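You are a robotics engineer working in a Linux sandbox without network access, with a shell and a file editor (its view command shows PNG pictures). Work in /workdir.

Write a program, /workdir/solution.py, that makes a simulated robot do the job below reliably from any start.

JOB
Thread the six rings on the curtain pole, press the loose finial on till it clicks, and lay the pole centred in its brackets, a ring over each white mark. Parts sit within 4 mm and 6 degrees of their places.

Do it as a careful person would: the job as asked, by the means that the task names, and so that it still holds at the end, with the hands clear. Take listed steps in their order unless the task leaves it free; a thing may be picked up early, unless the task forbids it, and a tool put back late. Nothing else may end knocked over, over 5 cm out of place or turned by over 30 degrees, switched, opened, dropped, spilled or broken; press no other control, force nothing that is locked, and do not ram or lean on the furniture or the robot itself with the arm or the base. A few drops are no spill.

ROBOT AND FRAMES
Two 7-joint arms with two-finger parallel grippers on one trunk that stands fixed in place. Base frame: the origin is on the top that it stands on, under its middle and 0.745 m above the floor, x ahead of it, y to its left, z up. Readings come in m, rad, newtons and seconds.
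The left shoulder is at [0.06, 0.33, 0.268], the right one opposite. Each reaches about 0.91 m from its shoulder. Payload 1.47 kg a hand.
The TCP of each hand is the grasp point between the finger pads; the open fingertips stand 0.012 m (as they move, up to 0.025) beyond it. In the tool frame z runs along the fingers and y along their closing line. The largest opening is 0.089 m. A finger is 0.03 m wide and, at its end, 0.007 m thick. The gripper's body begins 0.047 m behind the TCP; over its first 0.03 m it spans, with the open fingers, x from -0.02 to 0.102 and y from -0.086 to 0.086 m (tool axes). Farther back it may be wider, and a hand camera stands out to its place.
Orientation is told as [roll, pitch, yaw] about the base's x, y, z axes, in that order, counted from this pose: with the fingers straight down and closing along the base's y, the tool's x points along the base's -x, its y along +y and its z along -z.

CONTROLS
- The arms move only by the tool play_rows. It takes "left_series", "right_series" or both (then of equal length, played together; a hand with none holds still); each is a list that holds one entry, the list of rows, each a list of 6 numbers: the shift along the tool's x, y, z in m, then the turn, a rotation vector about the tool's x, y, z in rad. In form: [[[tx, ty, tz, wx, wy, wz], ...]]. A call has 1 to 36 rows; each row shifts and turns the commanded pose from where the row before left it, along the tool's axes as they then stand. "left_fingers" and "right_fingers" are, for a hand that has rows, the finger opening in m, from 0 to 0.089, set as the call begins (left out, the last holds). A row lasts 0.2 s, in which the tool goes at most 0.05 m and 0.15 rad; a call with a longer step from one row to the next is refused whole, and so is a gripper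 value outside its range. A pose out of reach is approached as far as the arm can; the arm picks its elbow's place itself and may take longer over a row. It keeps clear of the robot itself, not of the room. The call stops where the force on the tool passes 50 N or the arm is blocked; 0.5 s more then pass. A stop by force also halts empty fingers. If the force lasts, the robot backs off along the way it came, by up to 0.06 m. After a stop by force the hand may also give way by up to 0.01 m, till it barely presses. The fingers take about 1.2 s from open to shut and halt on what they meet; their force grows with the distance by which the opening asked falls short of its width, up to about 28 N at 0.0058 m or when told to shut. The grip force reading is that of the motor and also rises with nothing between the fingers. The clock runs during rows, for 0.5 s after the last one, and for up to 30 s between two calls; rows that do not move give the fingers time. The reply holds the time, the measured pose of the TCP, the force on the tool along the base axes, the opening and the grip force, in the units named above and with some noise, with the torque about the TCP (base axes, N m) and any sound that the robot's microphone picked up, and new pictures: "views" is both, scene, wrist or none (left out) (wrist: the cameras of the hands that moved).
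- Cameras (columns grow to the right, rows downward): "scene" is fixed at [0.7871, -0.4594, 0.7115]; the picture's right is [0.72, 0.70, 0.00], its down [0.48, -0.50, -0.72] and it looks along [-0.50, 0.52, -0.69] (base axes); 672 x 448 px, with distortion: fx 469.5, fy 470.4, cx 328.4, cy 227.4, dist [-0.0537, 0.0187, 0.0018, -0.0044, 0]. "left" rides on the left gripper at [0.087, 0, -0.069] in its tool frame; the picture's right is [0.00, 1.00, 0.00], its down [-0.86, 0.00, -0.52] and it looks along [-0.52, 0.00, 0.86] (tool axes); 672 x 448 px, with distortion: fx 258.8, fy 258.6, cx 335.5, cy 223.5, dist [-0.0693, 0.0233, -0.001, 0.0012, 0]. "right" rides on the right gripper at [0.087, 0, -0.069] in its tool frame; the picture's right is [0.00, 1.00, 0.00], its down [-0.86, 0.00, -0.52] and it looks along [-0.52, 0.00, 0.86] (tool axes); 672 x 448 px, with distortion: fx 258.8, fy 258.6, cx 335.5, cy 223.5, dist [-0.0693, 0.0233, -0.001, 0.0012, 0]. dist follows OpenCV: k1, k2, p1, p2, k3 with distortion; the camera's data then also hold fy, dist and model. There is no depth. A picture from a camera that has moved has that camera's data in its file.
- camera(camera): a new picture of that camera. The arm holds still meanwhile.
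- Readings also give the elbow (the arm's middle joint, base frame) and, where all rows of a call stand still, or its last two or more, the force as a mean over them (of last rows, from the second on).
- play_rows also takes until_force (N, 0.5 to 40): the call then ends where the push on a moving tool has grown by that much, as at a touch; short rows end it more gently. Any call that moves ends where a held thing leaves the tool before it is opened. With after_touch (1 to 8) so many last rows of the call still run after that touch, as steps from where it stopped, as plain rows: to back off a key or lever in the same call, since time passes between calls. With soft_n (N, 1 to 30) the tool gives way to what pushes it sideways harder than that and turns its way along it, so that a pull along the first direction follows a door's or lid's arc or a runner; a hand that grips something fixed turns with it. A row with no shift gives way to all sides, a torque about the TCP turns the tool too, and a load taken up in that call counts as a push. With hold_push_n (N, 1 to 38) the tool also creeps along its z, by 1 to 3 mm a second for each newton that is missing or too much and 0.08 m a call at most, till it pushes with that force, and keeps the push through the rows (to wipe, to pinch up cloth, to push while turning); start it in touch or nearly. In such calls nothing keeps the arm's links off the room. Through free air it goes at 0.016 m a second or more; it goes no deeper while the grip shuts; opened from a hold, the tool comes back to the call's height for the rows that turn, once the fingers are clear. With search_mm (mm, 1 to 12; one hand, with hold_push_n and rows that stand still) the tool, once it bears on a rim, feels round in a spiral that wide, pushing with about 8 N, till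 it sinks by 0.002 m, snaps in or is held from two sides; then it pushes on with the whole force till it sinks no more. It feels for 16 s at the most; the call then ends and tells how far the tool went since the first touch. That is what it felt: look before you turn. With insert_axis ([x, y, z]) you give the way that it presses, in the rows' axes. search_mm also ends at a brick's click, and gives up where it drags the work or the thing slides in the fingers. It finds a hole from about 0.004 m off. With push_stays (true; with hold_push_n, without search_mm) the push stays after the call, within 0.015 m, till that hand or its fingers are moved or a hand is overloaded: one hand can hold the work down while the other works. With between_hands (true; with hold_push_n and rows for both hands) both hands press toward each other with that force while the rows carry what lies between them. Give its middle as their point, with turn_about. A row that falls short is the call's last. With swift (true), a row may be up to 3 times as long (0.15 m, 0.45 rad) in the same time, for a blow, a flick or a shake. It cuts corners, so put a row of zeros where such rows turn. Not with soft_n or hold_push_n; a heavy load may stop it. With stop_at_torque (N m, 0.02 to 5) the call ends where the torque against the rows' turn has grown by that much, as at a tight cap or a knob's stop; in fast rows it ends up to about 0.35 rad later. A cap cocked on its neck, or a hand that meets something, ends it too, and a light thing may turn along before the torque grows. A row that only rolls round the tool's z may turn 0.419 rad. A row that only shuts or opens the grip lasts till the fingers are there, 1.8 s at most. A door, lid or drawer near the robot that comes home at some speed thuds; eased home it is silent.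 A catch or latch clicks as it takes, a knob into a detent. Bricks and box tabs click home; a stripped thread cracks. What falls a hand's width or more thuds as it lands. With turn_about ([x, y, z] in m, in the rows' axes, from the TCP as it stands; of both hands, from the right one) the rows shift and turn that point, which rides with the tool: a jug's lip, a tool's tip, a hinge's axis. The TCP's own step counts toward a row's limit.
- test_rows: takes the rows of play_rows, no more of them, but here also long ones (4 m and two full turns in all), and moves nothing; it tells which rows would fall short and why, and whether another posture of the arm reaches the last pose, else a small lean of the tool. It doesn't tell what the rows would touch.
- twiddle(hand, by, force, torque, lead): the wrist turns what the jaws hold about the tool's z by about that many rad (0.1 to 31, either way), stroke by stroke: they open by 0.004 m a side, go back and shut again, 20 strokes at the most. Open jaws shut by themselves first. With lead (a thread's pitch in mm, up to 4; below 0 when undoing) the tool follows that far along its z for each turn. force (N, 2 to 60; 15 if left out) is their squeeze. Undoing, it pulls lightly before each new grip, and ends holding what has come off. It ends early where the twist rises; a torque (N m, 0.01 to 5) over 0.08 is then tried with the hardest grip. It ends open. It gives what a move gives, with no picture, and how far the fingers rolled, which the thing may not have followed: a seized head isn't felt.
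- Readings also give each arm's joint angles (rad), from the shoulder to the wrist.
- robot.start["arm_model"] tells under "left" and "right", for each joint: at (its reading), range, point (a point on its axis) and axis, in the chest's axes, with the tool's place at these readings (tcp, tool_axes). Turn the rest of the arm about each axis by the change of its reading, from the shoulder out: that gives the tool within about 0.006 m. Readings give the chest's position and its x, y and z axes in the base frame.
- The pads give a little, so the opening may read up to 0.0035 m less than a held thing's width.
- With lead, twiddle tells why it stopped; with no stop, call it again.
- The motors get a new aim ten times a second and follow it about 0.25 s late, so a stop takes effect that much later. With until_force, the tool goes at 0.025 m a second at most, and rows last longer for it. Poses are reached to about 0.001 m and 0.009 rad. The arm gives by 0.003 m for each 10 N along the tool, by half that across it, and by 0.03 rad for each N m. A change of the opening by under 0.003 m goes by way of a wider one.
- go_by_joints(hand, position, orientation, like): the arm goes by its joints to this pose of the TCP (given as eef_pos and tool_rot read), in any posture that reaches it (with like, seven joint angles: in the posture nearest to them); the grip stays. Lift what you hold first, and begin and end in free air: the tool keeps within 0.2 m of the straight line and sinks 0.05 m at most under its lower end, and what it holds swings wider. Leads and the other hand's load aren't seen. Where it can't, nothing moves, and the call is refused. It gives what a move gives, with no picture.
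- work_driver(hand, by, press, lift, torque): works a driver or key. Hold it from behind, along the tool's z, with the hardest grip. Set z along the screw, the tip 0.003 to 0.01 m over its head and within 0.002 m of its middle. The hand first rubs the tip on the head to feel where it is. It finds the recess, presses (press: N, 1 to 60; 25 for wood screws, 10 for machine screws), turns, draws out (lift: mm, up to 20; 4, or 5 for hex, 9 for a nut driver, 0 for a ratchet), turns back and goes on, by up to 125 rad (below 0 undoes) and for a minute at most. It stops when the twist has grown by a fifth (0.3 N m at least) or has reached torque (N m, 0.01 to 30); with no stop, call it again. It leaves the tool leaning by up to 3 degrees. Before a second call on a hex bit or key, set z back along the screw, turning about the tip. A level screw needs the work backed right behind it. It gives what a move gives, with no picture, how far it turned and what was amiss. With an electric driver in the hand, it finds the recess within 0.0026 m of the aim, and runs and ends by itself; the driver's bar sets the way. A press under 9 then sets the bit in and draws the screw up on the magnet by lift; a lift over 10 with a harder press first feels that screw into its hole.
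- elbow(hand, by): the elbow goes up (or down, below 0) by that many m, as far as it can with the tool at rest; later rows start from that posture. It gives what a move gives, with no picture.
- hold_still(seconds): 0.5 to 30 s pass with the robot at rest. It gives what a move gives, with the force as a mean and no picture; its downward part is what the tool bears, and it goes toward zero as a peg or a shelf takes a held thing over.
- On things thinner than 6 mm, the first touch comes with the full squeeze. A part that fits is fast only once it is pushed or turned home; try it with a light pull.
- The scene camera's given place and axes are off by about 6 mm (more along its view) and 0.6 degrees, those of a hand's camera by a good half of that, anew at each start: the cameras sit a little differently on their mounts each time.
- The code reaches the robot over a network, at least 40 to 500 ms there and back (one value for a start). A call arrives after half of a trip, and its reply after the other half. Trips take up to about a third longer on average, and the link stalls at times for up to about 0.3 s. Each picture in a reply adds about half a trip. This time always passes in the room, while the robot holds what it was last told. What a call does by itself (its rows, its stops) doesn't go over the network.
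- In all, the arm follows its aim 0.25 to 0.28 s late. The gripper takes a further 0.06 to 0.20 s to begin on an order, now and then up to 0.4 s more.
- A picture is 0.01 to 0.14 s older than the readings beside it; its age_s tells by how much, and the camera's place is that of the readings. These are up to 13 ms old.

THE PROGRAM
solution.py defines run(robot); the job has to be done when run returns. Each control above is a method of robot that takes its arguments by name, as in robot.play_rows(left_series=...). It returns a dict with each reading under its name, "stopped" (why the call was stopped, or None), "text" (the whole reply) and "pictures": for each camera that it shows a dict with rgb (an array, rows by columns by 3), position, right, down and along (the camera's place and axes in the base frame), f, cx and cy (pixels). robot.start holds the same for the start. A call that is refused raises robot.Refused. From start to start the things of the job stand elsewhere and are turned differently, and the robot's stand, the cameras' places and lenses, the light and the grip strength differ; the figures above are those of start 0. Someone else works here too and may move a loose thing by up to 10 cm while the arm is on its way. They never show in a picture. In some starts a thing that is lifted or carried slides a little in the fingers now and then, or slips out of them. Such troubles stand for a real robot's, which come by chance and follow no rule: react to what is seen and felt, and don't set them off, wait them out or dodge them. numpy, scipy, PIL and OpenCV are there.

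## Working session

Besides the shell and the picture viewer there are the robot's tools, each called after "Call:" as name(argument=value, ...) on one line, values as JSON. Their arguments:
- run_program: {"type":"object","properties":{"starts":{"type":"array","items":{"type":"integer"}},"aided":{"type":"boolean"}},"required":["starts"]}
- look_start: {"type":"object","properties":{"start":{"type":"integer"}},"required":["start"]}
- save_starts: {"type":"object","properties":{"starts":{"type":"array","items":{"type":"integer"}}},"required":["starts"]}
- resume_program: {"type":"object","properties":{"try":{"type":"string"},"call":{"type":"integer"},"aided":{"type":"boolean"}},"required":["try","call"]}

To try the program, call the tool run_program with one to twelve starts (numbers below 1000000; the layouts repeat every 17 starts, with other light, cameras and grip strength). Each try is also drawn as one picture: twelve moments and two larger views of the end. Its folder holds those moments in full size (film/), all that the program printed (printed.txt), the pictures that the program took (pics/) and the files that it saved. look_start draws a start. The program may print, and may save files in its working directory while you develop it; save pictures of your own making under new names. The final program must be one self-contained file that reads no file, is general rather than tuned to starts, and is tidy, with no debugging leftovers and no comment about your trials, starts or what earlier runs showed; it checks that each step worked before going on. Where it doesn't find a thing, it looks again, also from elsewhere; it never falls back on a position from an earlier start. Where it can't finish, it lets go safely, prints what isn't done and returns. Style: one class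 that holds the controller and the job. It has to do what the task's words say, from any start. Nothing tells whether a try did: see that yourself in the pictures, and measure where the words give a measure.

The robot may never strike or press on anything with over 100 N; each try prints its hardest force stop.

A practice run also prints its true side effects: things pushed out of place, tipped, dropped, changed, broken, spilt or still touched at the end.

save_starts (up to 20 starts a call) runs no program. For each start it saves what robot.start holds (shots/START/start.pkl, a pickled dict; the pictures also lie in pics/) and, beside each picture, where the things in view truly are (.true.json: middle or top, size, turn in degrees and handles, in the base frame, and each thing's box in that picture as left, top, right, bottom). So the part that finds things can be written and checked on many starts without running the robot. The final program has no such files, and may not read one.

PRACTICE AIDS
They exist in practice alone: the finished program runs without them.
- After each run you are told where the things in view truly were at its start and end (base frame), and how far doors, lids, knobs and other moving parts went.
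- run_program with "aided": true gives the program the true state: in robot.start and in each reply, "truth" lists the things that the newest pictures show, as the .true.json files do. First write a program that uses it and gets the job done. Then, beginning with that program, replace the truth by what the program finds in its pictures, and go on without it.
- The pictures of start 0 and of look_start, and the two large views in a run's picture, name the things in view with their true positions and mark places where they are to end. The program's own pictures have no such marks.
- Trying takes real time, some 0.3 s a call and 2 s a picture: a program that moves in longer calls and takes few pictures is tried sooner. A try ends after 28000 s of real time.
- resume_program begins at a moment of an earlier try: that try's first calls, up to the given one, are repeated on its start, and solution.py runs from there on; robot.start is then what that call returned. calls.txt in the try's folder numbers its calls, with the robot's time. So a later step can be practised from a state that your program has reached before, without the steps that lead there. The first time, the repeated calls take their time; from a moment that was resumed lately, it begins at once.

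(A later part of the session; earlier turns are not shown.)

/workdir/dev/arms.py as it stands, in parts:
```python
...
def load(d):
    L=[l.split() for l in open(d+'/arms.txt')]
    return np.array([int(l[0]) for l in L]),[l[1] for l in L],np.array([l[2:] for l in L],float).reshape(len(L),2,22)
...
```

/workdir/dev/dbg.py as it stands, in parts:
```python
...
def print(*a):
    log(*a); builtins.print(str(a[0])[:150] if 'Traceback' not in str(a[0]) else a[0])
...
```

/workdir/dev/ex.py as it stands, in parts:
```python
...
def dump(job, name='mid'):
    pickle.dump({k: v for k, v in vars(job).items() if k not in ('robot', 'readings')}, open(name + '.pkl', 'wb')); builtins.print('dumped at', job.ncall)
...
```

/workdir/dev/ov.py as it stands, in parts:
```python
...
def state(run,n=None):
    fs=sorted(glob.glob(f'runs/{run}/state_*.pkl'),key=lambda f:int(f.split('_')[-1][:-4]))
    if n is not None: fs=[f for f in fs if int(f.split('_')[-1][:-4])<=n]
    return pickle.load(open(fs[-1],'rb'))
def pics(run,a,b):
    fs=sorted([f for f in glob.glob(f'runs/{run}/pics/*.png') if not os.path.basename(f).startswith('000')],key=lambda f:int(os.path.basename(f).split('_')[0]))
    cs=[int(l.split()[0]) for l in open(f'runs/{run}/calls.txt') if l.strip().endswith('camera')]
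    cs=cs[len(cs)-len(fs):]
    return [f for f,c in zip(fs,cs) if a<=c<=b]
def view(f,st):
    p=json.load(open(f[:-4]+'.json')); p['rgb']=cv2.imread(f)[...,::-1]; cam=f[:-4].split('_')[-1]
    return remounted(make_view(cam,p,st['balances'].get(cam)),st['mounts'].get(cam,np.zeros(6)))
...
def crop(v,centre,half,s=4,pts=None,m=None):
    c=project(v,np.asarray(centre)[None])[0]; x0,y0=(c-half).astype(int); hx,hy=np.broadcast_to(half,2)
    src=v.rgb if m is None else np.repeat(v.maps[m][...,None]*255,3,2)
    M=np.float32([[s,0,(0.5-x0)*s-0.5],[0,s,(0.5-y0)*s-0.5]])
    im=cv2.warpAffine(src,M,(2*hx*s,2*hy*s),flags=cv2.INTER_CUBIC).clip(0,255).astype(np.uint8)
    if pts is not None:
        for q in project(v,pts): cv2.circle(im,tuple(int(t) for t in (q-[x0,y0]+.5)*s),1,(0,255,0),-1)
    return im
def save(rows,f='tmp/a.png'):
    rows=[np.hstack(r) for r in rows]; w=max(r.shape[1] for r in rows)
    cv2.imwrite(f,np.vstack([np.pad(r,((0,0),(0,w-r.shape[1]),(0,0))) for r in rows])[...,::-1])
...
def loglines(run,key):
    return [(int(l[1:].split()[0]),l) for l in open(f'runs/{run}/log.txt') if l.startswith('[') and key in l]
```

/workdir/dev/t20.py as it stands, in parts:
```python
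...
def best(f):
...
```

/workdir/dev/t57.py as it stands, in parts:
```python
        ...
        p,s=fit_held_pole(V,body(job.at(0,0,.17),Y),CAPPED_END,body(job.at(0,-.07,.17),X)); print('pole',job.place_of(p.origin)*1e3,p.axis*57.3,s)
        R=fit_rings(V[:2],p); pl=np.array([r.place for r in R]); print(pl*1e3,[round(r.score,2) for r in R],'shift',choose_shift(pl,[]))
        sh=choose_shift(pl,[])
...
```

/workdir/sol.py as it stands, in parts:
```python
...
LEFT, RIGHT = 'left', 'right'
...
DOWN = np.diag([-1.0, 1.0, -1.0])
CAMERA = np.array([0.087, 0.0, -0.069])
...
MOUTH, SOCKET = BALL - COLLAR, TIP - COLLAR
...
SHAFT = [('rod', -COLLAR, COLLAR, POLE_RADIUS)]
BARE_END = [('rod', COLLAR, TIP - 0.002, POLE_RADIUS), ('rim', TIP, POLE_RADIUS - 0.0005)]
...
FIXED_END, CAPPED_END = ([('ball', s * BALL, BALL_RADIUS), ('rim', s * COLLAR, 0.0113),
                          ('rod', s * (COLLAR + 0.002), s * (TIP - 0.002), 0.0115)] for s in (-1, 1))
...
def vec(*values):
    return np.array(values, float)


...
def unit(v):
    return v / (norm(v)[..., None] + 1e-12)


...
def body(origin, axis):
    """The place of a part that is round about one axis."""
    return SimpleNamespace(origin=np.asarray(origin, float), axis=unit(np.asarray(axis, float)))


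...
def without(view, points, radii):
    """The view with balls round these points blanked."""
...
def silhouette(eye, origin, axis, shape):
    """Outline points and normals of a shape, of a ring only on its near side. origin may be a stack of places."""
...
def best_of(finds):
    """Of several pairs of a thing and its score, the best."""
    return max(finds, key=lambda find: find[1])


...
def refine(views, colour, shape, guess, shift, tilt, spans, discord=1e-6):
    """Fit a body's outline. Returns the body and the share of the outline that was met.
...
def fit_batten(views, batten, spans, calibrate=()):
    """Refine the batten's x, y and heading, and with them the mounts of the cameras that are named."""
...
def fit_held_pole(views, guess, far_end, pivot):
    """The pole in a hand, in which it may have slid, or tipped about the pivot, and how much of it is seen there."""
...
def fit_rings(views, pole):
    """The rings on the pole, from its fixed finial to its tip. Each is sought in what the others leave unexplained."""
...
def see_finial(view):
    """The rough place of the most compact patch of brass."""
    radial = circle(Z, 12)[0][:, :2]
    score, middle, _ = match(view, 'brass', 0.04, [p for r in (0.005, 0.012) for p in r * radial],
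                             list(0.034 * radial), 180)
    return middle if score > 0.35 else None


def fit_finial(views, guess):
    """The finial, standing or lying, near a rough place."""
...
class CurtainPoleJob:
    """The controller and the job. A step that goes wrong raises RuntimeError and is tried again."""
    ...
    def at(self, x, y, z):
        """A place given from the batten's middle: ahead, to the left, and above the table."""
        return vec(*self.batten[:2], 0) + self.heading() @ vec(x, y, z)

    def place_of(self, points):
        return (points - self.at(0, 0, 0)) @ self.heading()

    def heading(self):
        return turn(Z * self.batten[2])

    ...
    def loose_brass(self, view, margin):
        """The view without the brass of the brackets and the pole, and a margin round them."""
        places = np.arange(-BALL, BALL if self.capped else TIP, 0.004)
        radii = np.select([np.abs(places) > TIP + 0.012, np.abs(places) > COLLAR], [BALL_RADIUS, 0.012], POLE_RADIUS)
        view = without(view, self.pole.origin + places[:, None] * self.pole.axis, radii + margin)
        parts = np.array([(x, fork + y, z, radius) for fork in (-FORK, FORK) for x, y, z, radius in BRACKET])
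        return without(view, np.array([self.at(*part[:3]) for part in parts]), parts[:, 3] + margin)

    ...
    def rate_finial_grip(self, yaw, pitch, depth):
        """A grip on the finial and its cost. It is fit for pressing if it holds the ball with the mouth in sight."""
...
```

```bash
cd /workdir && sed -i "s/pl=np.array(\[r.place for r in R\]); print/pl=np.array([r.place for r in R if r.score>.25]); pl=np.pad(pl,(0,6-len(pl)),'edge'); print/" dev/t57.py && cat >> dev/t57.py <<'E'
        rows=globals().setdefault('rows',[]); v=g(d); pts=silhouette(v.eye,p.origin,p.axis,SHAFT+FIXED_END+CAPPED_END)[0]
        rows.append([crop(v,job.at(0,.0,.12),np.array([220,90]),3,pts)])
    save(rows)
E
python3 dev/t57.py
```

```text
[ 395.3 -140.     3. ]
126 [-0.2 -0.4 -0.1] 0.9848484848484849
184 [-0.7 -0.6 -0.1] 0.9772727272727273
222 [-11.5  -0.5  -2.7] 0.9772727272727273
564 [-12.8  -0.7  -3.1] 0.9393939393939394
batten [-12.4  -0.3  -3.1] 0.9696969696969697
  again [-12.2  -0.4  -3.2] 0.9696969696969697
pole [ 15.4  -1.2 161.7] [ 1.  57.2  2.3] 0.4185267857142857
[ -8.6  34.4  76.  117.1 159.9 159.9] [np.float64(0.81), np.float64(0.9), np.float64(0.89), np.float64(0.67), np.float64(0.6)] shift -0.032
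pole [ -2.  -33.1 135.8] [ 2.9 57.2  0.1] 0.4839797639123103
[ 43.4  86.1 128.8 171.2 210.2]
batten [-12.6  -0.8  -3.4] 0.9659090909090909
  again [-12.5  -0.7  -3.5] 0.9772727272727273
pole [  4.1   0.  167.9] [ 5.3 57.  -3. ] 0.5469613259668509
[-13.1  28.2  71.6 111.  157.9 203.3] [np.float64(0.86), np.float64(0.87), np.float64(0.86), np.float64(0.7), np.float64(0.59), np.float64(0.31)] shift 0.025
pole [ -0.4  16.6 134.1] [ 3.2 57.2 -0.1] 0.5354545454545454
[ -6.   36.8  78.3 119.5 165.1 209.8]
```

View /workdir/tmp/a.png

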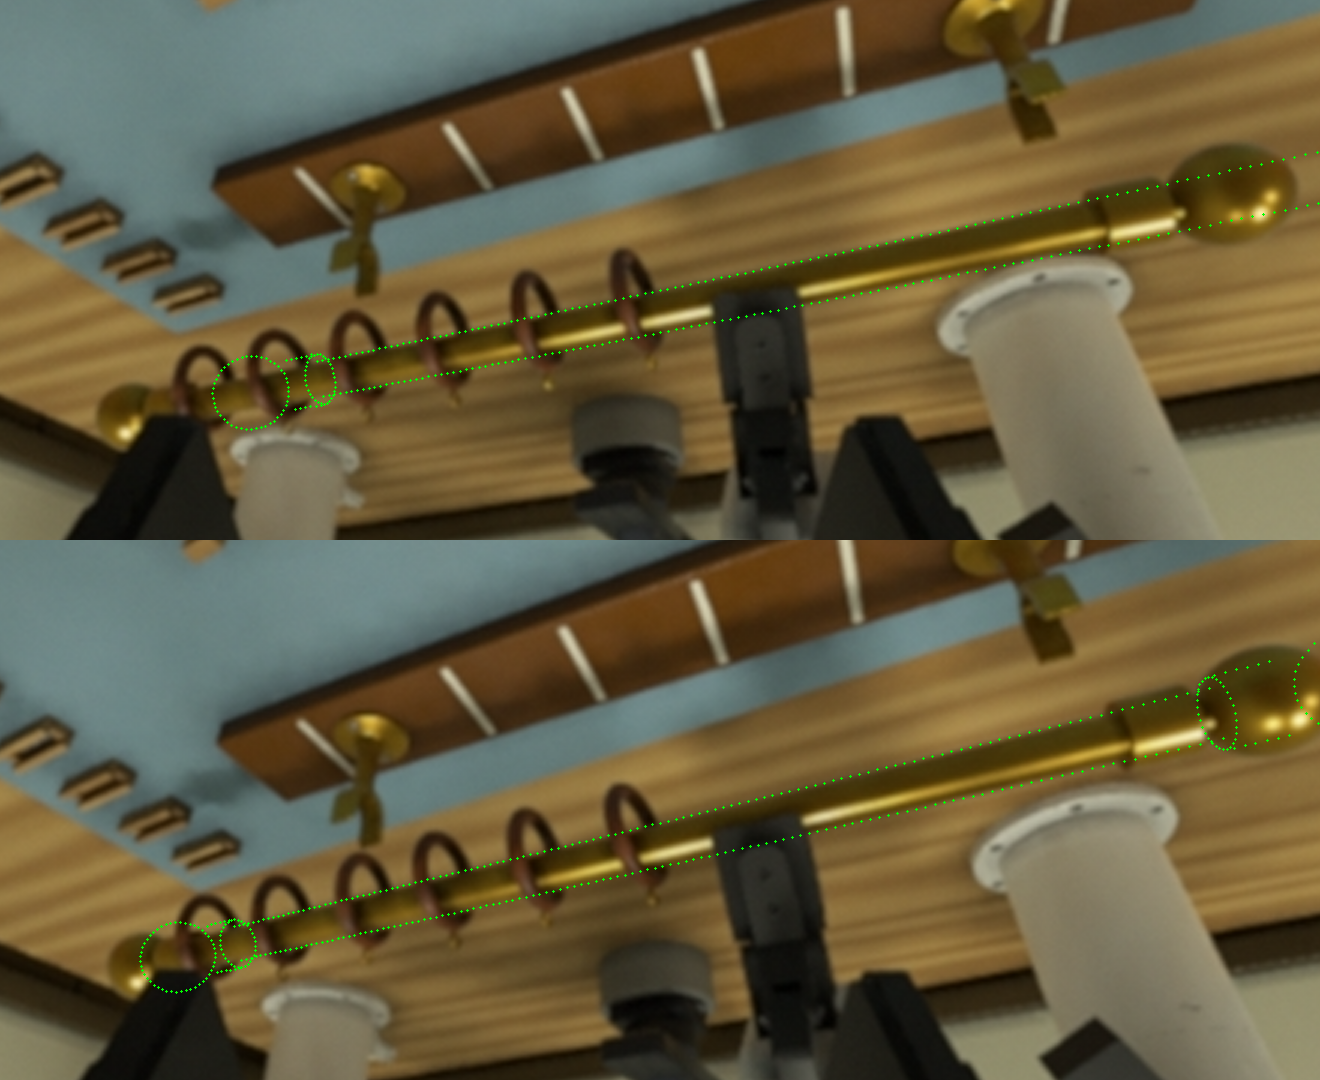

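```bash
cd /workdir && cat > dev/t58.py <<'E'
import sys; sys.path.insert(0,'dev')
from ov import *
run='051_start209'; st=pickle.load(open('tmp/st209.pkl','rb')); job=CurtainPoleJob(SimpleNamespace(start={})); vars(job).update(st)
g=lambda n:view(pics(run,n,n)[0],st)
job.batten=fit_batten([g(640),g(643)],job.batten,(6,3,2))[0]
def tcp(n):
    p=json.load(open(pics(run,n,n)[0][:-4]+'.json')); r,d,a=(np.array(p[k]) for k in ('right','down','along'))
    x=-.8572*d-.515*a; z=-.515*d+.8572*a; R=np.column_stack([x,r,z]); return np.array(p['position'])-R@CAMERA,R
rows=[]
for ns,z in (((640,643,644),.165),((646,647),.135),((669,672,673),.168),((675,676),.135)):
    V=[g(n) for n in ns]; best=[]
    for y in np.arange(-.05,.06,.01):
        p,s=fit_held_pole(V,body(job.at(0.005,y,z),job.heading()@Y),CAPPED_END,body(job.at(0,y-.07,z),X)); best.append((p,s))
    p,s=best_of(best); t,R=tcp(ns[-1])
    print(ns,'pole',job.place_of(p.origin)*1e3,(p.axis@job.heading())*57.3,round(s,2),'in hand',(p.origin-t)@R*1e3,p.axis@R*57.3,'grip place %.1f'%((t-p.origin)@p.axis*1e3),'rings',np.array([r.place for r in fit_rings(V[:-1],p)])*1e3)
    v=V[-2]; rows.append([crop(v,job.at(0,.0,.13),np.array([330,80]),2,silhouette(v.eye,p.origin,p.axis,SHAFT+FIXED_END+CAPPED_END)[0])])
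save(rows)
E
python3 dev/t58.py
```

```text
(640, 643, 644) pole [ 17.6  21.9 164.3] [-3.9 57.2  1.1] 0.65 in hand [-76.8   0.4  18.4] [-57.1   0.3  -5. ] grip place -74.9 rings [-32.1  10.1  52.5  94.1 138.8]
(646, 647) pole [ -2.1  43.6 135.9] [-0.1 57.3  0.2] 0.67 in hand [-76.6   0.6  18.8] [-57.1   0.4  -5. ] grip place -74.7 rings [-33.3   9.5  52.1  94.7 139.1 183.3]
(669, 672, 673) pole [  4.6  18.  166.8] [ 2.3 57.2 -3.1] 0.67 in hand [-76.4   0.9  23.7] [-57.3   0.6  -1.4] grip place -75.8 rings [-31.5  10.   53.1  93.2 139.7 185.3]
(675, 676) pole [ -0.5  42.8 134. ] [ 0.2 57.3 -0.1] 0.66 in hand [-76.5   0.9  23.8] [-57.3   0.6  -1.3] grip place -75.9 rings [-32.7  10.4  51.6  92.9 138.3 184.2]
```

View /workdir/tmp/a.png

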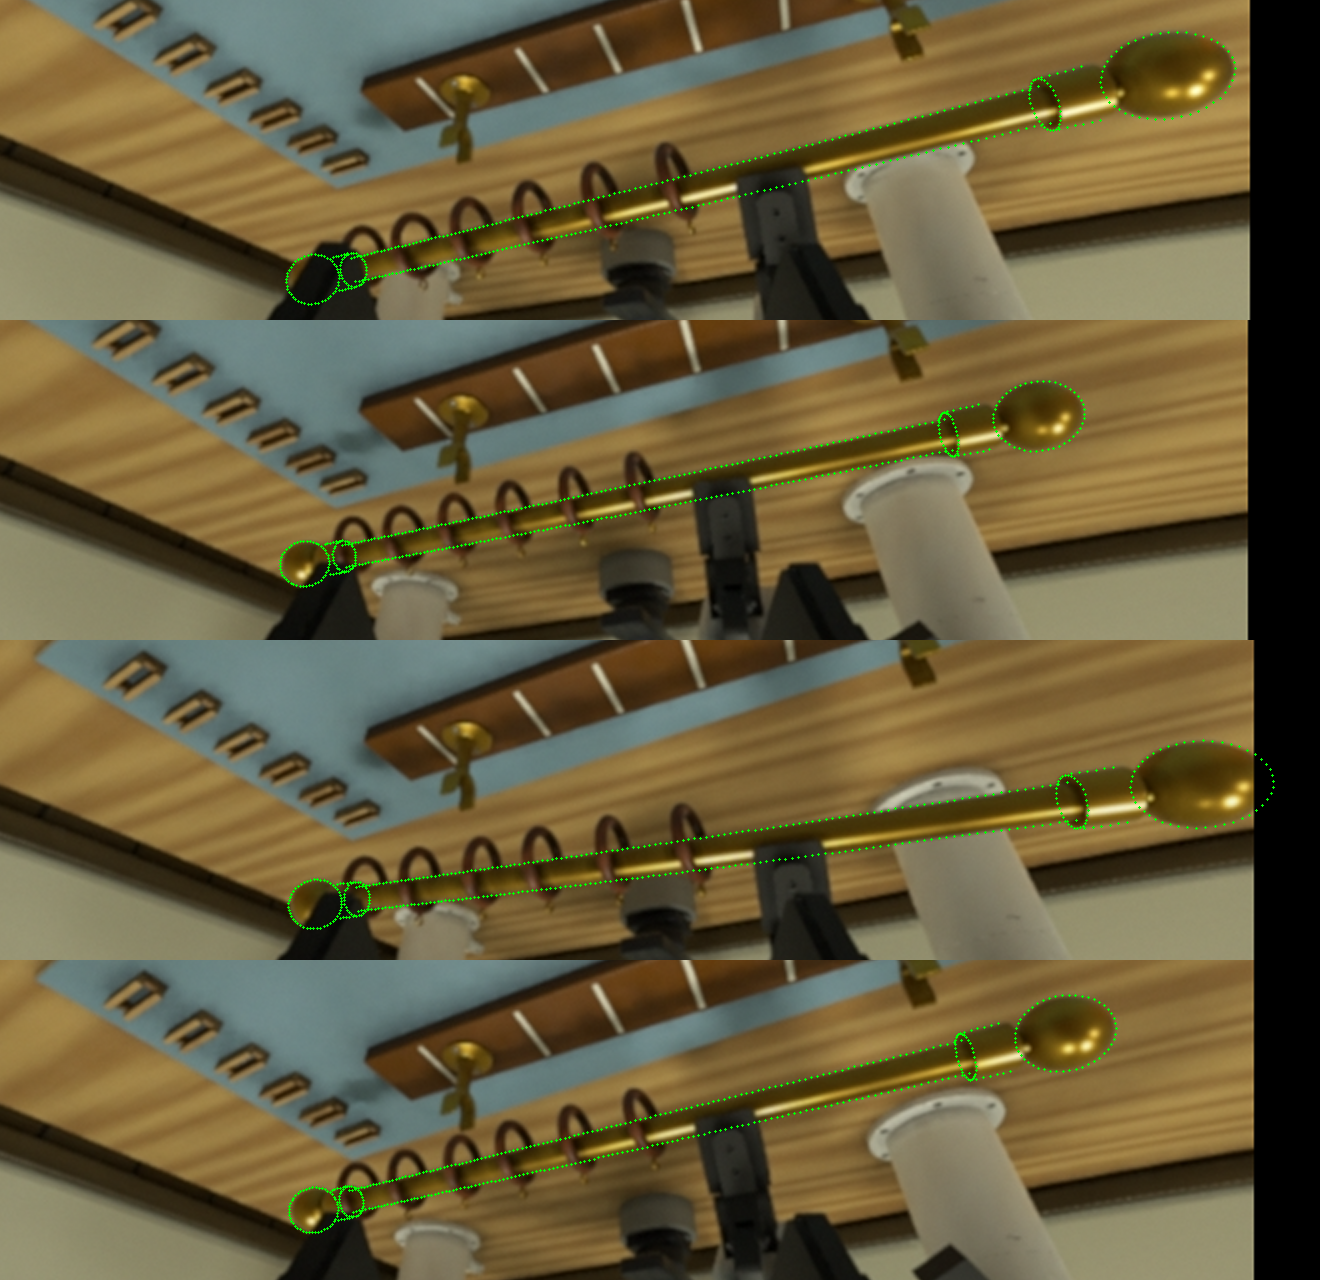

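```bash
cd /workdir && cat > dev/t59.py <<'E'
import sys; sys.path.insert(0,'dev')
from ov import *
run='051_start209'; st=pickle.load(open('tmp/st209.pkl','rb'))
g=lambda n:view(pics(run,n,n)[0],st)
def tcp(n):
    p=json.load(open(pics(run,n,n)[0][:-4]+'.json')); r,d,a=(np.array(p[k]) for k in ('right','down','along'))
    x=-.8572*d-.515*a; z=-.515*d+.8572*a; R=np.column_stack([x,r,z]); return np.array(p['position'])-R@CAMERA,R
rows=[]
for ns in ((279,281,283),(286,288,290),(339,341,343),(346,348,350),(437,439,441),(605,607,609),(612,614,616)):
    V=[g(n) for n in ns]; t,R=tcp(ns[0]); out=[]
    for i in (1,2):
        tr,Rr=tcp(ns[i]); V[i]=without(V[i],tr+vec(.01,.03,.043)[:,None]*Rr[:,2],(0.018,0.015,0.015))
    for along in (-.055,-.065,-.075,-.085):
        ax=R@unit(vec(-57,.3,-8)); o=t+R@vec(0,0,.012)-along*ax
        p,s=fit_held_pole(V,body(o,ax),BARE_END,body(t+R@vec(0,0,.012),R[:,1])); out.append((p,s))
    p,s=best_of(out)
    print(ns,'tcp',t*1e3,[('%.1f'%((t-q.origin)@q.axis*1e3),round(float(s),2)) for q,s in out],p.axis*57.3,'mid',p.origin*1e3)
    if ns[0] in (279,437,612): rows.append([crop(v,p.origin+.19*p.axis,np.array([80,55]),4,silhouette(v.eye,p.origin,p.axis,SHAFT+BARE_END)[0]) for v in V[1:]])
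save(rows)
E
python3 dev/t59.py
```

```text
(279, 281, 283) tcp [476.3 138.1 163.2] [('-49.3', 0.26), ('-68.1', 0.31), ('-68.1', 0.31), ('-68.3', 0.3)] [ -2.2 -57.2  -3.2] mid [463.9  71.3 146. ]
(286, 288, 290) tcp [474.5 137.9 163. ] [('-66.7', 0.26), ('-66.9', 0.25), ('-67.0', 0.25), ('-67.3', 0.24)] [  0.3 -57.3   0. ] mid [464.7  71.1 149. ]
(339, 341, 343) tcp [475.3 137.8 162.9] [('-70.4', 0.33), ('-70.5', 0.33), ('-70.5', 0.33), ('-70.6', 0.32)] [ -3.  -57.1  -4.2] mid [460.2  69.4 141.9]
(346, 348, 350) tcp [475.7 122.7 165.3] [('-46.8', 0.21), ('-69.6', 0.26), ('-69.6', 0.26), ('-69.7', 0.26)] [  0.5 -57.3   0.3] mid [464.1  52.8 149.3]
(437, 439, 441) tcp [475.  115.4 164.9] [('-70.6', 0.26), ('-70.7', 0.24), ('-70.7', 0.26), ('-70.8', 0.25)] [ -0.4 -57.3  -0.6] mid [462.8  45.  148.3]
(605, 607, 609) tcp [476.1 114.1 164.7] [('-32.2', 0.35), ('-47.7', 0.33), ('-74.8', 0.33), ('-69.1', 0.34)] [ -6.  -56.4  -8.3] mid [460.2  86.2 143.3]
(612, 614, 616) tcp [477.3 117.2 168.8] [('-53.1', 0.19), ('-75.1', 0.24), ('-75.1', 0.24), ('-75.2', 0.24)] [  0.6 -57.3   0.2] mid [464.1  41.8 149.8]
```

View /workdir/tmp/a.png

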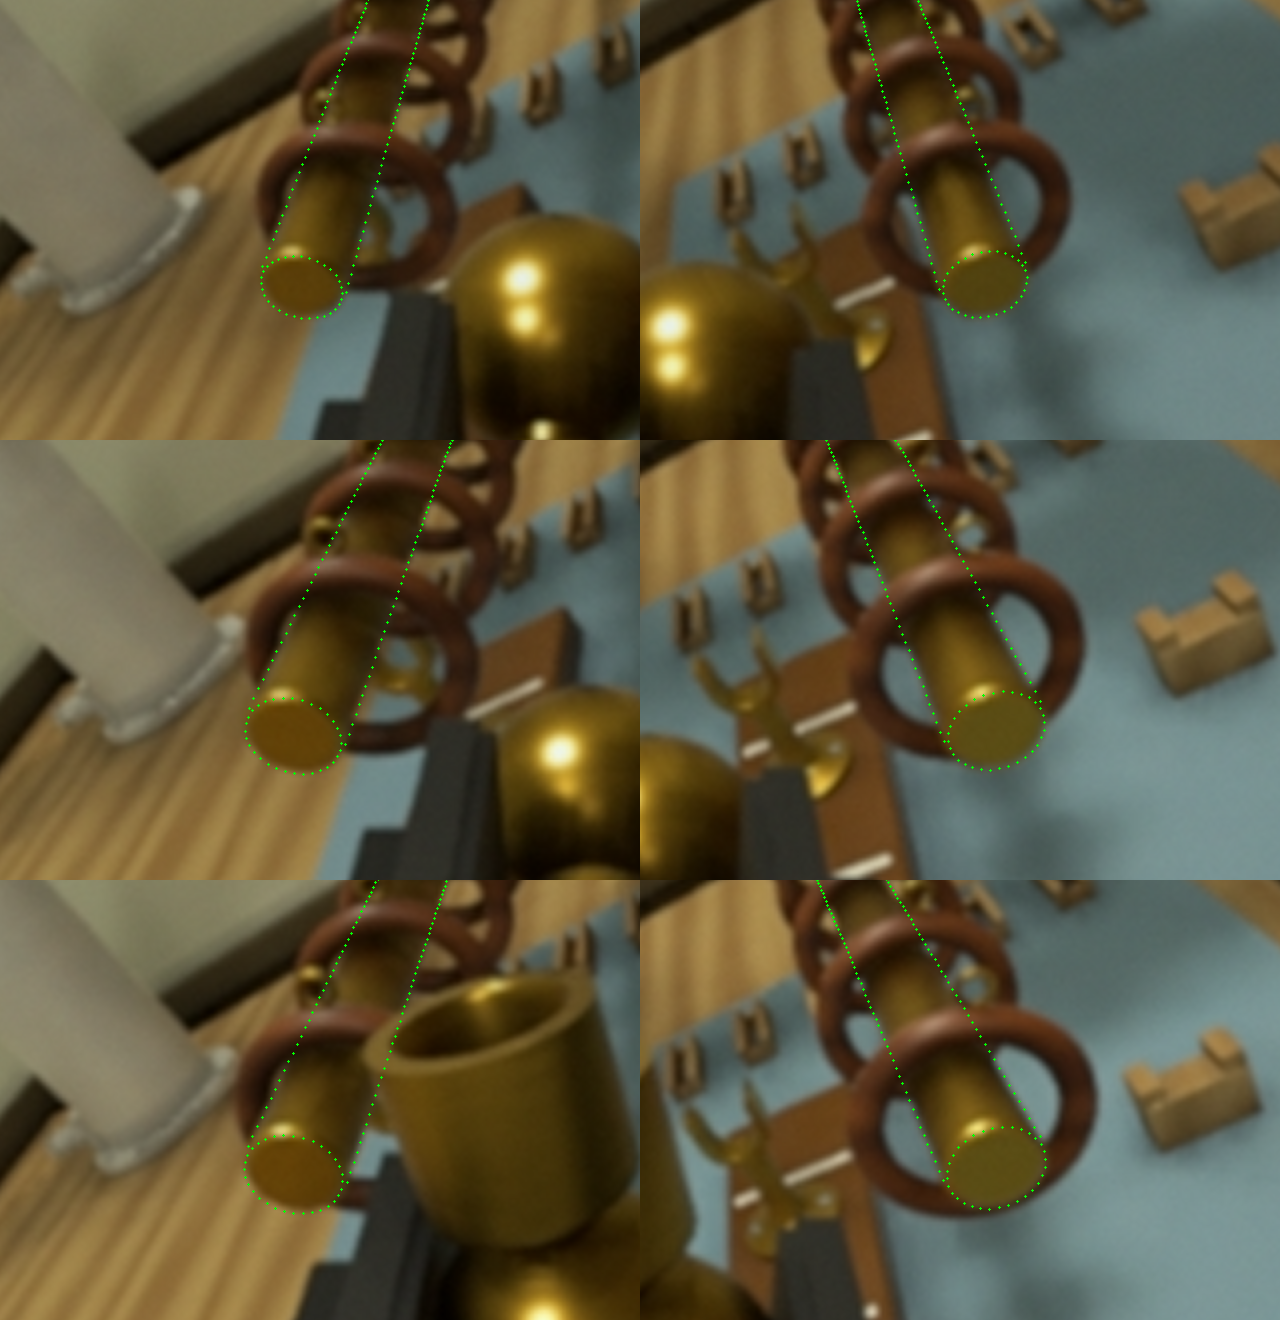

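```bash
cd /workdir
cat runs/03[3-9]_*/printed.txt runs/04[78]_*/printed.txt runs/05*/printed.txt | cut -c1-60 | grep -i "setback\|done" | sort | uniq -c | sort -rn | head -30; grep -l "left hand lost" runs/*/printed.txt; cat > dev/t60.py <<'E'
import sys; sys.path.insert(0,'dev')
from ov import *
run='051_start209'; st=pickle.load(open('tmp/st209.pkl','rb')); job=CurtainPoleJob(SimpleNamespace(start={})); vars(job).update(st)
job.pole=body(job.at(.125,.33,.09),-X)
g=lambda n:view(pics(run,n,n)[0],st)
for a,b,c in ((126,128,130),(145,147,149),(164,166,168),(184,186,188),(209,211,213),(222,224,226),(237,239,241)):
    guess=see_finial(job.loose_brass(g(a),.004)); V=[job.loose_brass(g(n),.002) for n in (b,c)]
    f=job.finial=fit_finial(V,guess)
    yaws = np.arange(0, 360, 15)
    if f.axis[2] > -0.7:
        yaws = np.degrees(np.arctan2(*f.axis[1::-1])) + vec(0, 12, -12, 24, -24, 90, -90, 180, 168, 192, 156, 204)
    grip,y,p=min(((job.rate_finial_grip(yaw, pitch, depth),yaw,pitch) for yaw in yaws for pitch in range(-45, 46, 5) for depth in (0.01, 0.013, 0.016)),key=lambda g:g[0].cost)
    print(a,job.place_of(f.origin)*1e3,f.axis*10,'grip',round(y),p,grip.point*1e3,grip.fit,round(grip.cost,2),'camera',job.place_of(grip.spot+grip.axes@(CAMERA-grip.point))*1e3)
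E
python3 dev/t60.py
```

```text
     87 Done: the pole lies centred in its brackets, with a ring ove
     31 Setback: the right hand lost what it held.
     10 Setback: the left arm fell short.
     10 Setback: the finial did not click.
      7 Setback: the left arm was stopped (stopped in row 2 (left ha
      6 Setback: the left hand lost what it held.
      4 Setback: the loose finial was not found.
      4 Setback: the fingers missed the finial.
      4 Not done: pressing the finial on, laying the pole in its bra
      3 Setback: only 5 rings were seen on the pole.
      2 Setback: the pole came down on something.
      2 Setback: the left arm was stopped (stopped in row 4 (left ha
      2 Setback: the left arm was stopped (stopped in row 3 (left ha
      2 Setback: only 3 rings were seen on the pole.
      1 Setback: the rings were no longer where they had been.
      1 Setback: the right arm was stopped (stopped in row 5 (right 
      1 Setback: the right arm was stopped (stopped in row 4 (right 
      1 Setback: the right arm was stopped (stopped in row 2 (right 
      1 Setback: the pole met a ring.
      1 Setback: the pole is not seated in its brackets.
      1 Setback: the left arm was stopped (stopped in row 6 (left ha
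      1 Setback: the finial is no longer where it was.
      1 Setback: only 4 rings were seen on the pole.
      1 Not done: laying the pole in its brackets, centring the pole
      1 Not done: centring the pole and its rings.
runs/020_start5/printed.txt
runs/025_start17/printed.txt
runs/027_start35/printed.txt
runs/033_start60/printed.txt
runs/035_start73/printed.txt
runs/035_start78/printed.txt
runs/036_start75/printed.txt
runs/051_start209/printed.txt
126 [  47.2 -191.8   25.1] [-1.9  9.6 -2. ] grip 191 -35 [ 0.  0. 16.] False 19.82 camera [ 162.9 -158.1   42.7]
145 [  46.7 -181.    25.6] [-0.4  9.3 -3.8] grip 182 0 [ 0.  0. 13.] False 12.68 camera [ 133.3 -167.5  103.4]
164 [  45.5 -168.2   25.7] [-0.8  9.2 -3.9] grip 185 0 [ 0.  0. 10.] False 19.66 camera [ 131.4 -151.2  100.4]
184 [  46.  -156.8   25.9] [-2.1  9.1 -3.7] grip 307 45 [ 0.  0. 16.] True 20.82 camera [  45.2 -155.7  147.5]
209 [  28.  -156.7   27.3] [-2.5  8.9 -3.9] grip 274 0 [ 0.  0. 16.] True 28.78 camera [ 22.2 -69.9 112.3]
222 [  27.7 -157.3   26.6] [-2.3  8.8 -4.2] grip 273 0 [ 0.  0. 16.] True 28.96 camera [ 23.4 -70.4 111.6]
237 [  29.5 -159.4   28.7] [-3.   8.1 -5.1] grip 314 0 [ 0.  0. 16.] True 21.7 camera [-31.3 -97.1 113.7]
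```

```bash
cd /workdir && cat dev/arms.py | head -20; cat > dev/hp.py <<'E'
# dataset of held-pole fits: (files, state, hidden points, reference pole, capped, pivot)
import sys; sys.path.insert(0,'dev')
from ov import *
from multiprocessing import Pool
def pose(A,n,j):
    v=A[n][j]; return v[:3],Rotation.from_euler('xyz',v[3:6]).as_matrix()@DOWN
def load(c):
    V=[view(f,c['st']) for f in c['fs']]
    return [v if h is None else without(v,h,(0.018,0.015,0.015)) for v,h in zip(V,c['hid'])]
def one(run):
    A={int(l.split()[0]):np.array(l.split()[2:],float).reshape(2,-1) for l in open(f'runs/{run}/arms.txt')}
    cams=[int(l.split()[0]) for l in open(f'runs/{run}/calls.txt') if l.strip().endswith('camera')]
    F=dict(zip(cams,pics(run,0,9999))); SN=sorted(int(f.split('_')[-1][:-4]) for f in glob.glob(f'runs/{run}/state_*.pkl')); out=[]
    for n,l in loglines(run,' held pole'):
        s0=state(run,n-1); s1=state(run,[k for k in SN if k>=n][0]); held=s1['held'][LEFT] or s0['held'][LEFT]
        cs=[c for c in cams if c<=n]; hid=[None]*3
        if s0['ring_places'] is None: kind='thread'; ns=[[c for c in cs if 'right' in F[c]][-1],n]
        elif not s0['capped']:
            kind='face'; ns=cs[-3:]; f=s0['held'][RIGHT]
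            for i in (1,2): t,R=pose(A,ns[i],1); hid[i]=t+R@f.origin+vec(0,.02,.033)[:,None]*(R@f.axis)
        else: kind='lay'; ns=cs[-2:] if cs[-3]<n-5 or 'left' in F[cs[-3]] else cs[-3:]
        t,R=pose(A,n,0); g=body(t+R@held.origin,R@held.axis); pivot=body(g.origin-held.origin@held.axis*g.axis,R[:,1])
        c=dict(run=run,n=n,kind=kind,fs=[F[k] for k in ns],st=dict(balances=s0['balances'],mounts=s0['mounts']),hid=hid,pivot=pivot,end=CAPPED_END if s0['capped'] else BARE_END)
        c['ref'],c['sup']=refine(load(c),'brass',SHAFT+FIXED_END+c['end'],fit_held_pole(load(c),g,c['end'],pivot)[0],.003,.02,(3,2,2)); c['capped']=s0['capped']
        c['moved']=(c['ref'].origin-g.origin)@g.axis; out.append(c)
    return out
if __name__=='__main__':
    with Pool(2) as p: D=sum(p.map(one,[r[5:] for r in sorted(glob.glob('runs/050_*')+glob.glob('runs/048_start11[2-57]')+glob.glob('runs/048_start12[28]'))]),[])
    pickle.dump(D,open('tmp/hp.pkl','wb'))
    for k in ('thread','face','lay'): print(k,sum(c['kind']==k for c in D),np.sort([c['moved']*1e3 for c in D if c['kind']==k])[[0,1,2,-3,-2,-1]],np.percentile([c['sup'] for c in D if c['kind']==k],[0,10,50])*100)
E
time python3 dev/hp.py
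```

```text
import sys,glob,pickle,numpy as np
sys.path.insert(0,'.')
np.set_printoptions(precision=0,suppress=True,linewidth=200)
def load(d):
    L=[l.split() for l in open(d+'/arms.txt')]
    return np.array([int(l[0]) for l in L]),[l[1] for l in L],np.array([l[2:] for l in L],float).reshape(len(L),2,22)
if __name__=='__main__':
  for d in sorted(glob.glob('runs/'+sys.argv[1]+'*')):
    n,c,a=load(d)
    f=sorted(glob.glob(d+'/state_*.pkl'))[1]; b=pickle.load(open(f,'rb'))['batten']
    el,er=a[:,0,6:9],a[:,1,6:9]
    print(d[5:],'elbow calls',c.count('elbow'),'| rear gap L %.0f@%d R %.0f@%d'%(1e3*(el[:,0].min()-b[0]+.6),n[el[:,0].argmin()],1e3*(er[:,0].min()-b[0]+.6),n[er[:,0].argmin()]),
      '| side gap %.0f@%d'%(1e3*(b[1]+.66-el[:,1].max()),n[el[:,1].argmax()]),'| min z L %.0f R %.0f'%(1e3*el[:,2].min(),1e3*er[:,2].min()),
      '| post L %.0f R %.0f'%(1e3*np.hypot(*el[:,:2].T).min(),1e3*np.hypot(*er[:,:2].T).min()),'| maxF %.0f %.0f'%tuple(np.linalg.norm(a[:,:,16:19],axis=2).max(0)))
thread 75 [-1.8 -1.6 -1.3  0.9  0.9  0.9] [63.3 67.  75.6]
face 18 [-0.4 -0.3 -0.2  0.1  0.1  0.3] [22.7 24.8 27.1]
lay 60 [-2.  -1.8 -1.6  1.6  1.6  2. ] [57.4 58.7 62.8]
real	0m31.953s
user	0m59.100s
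sys	0m0.709s
```

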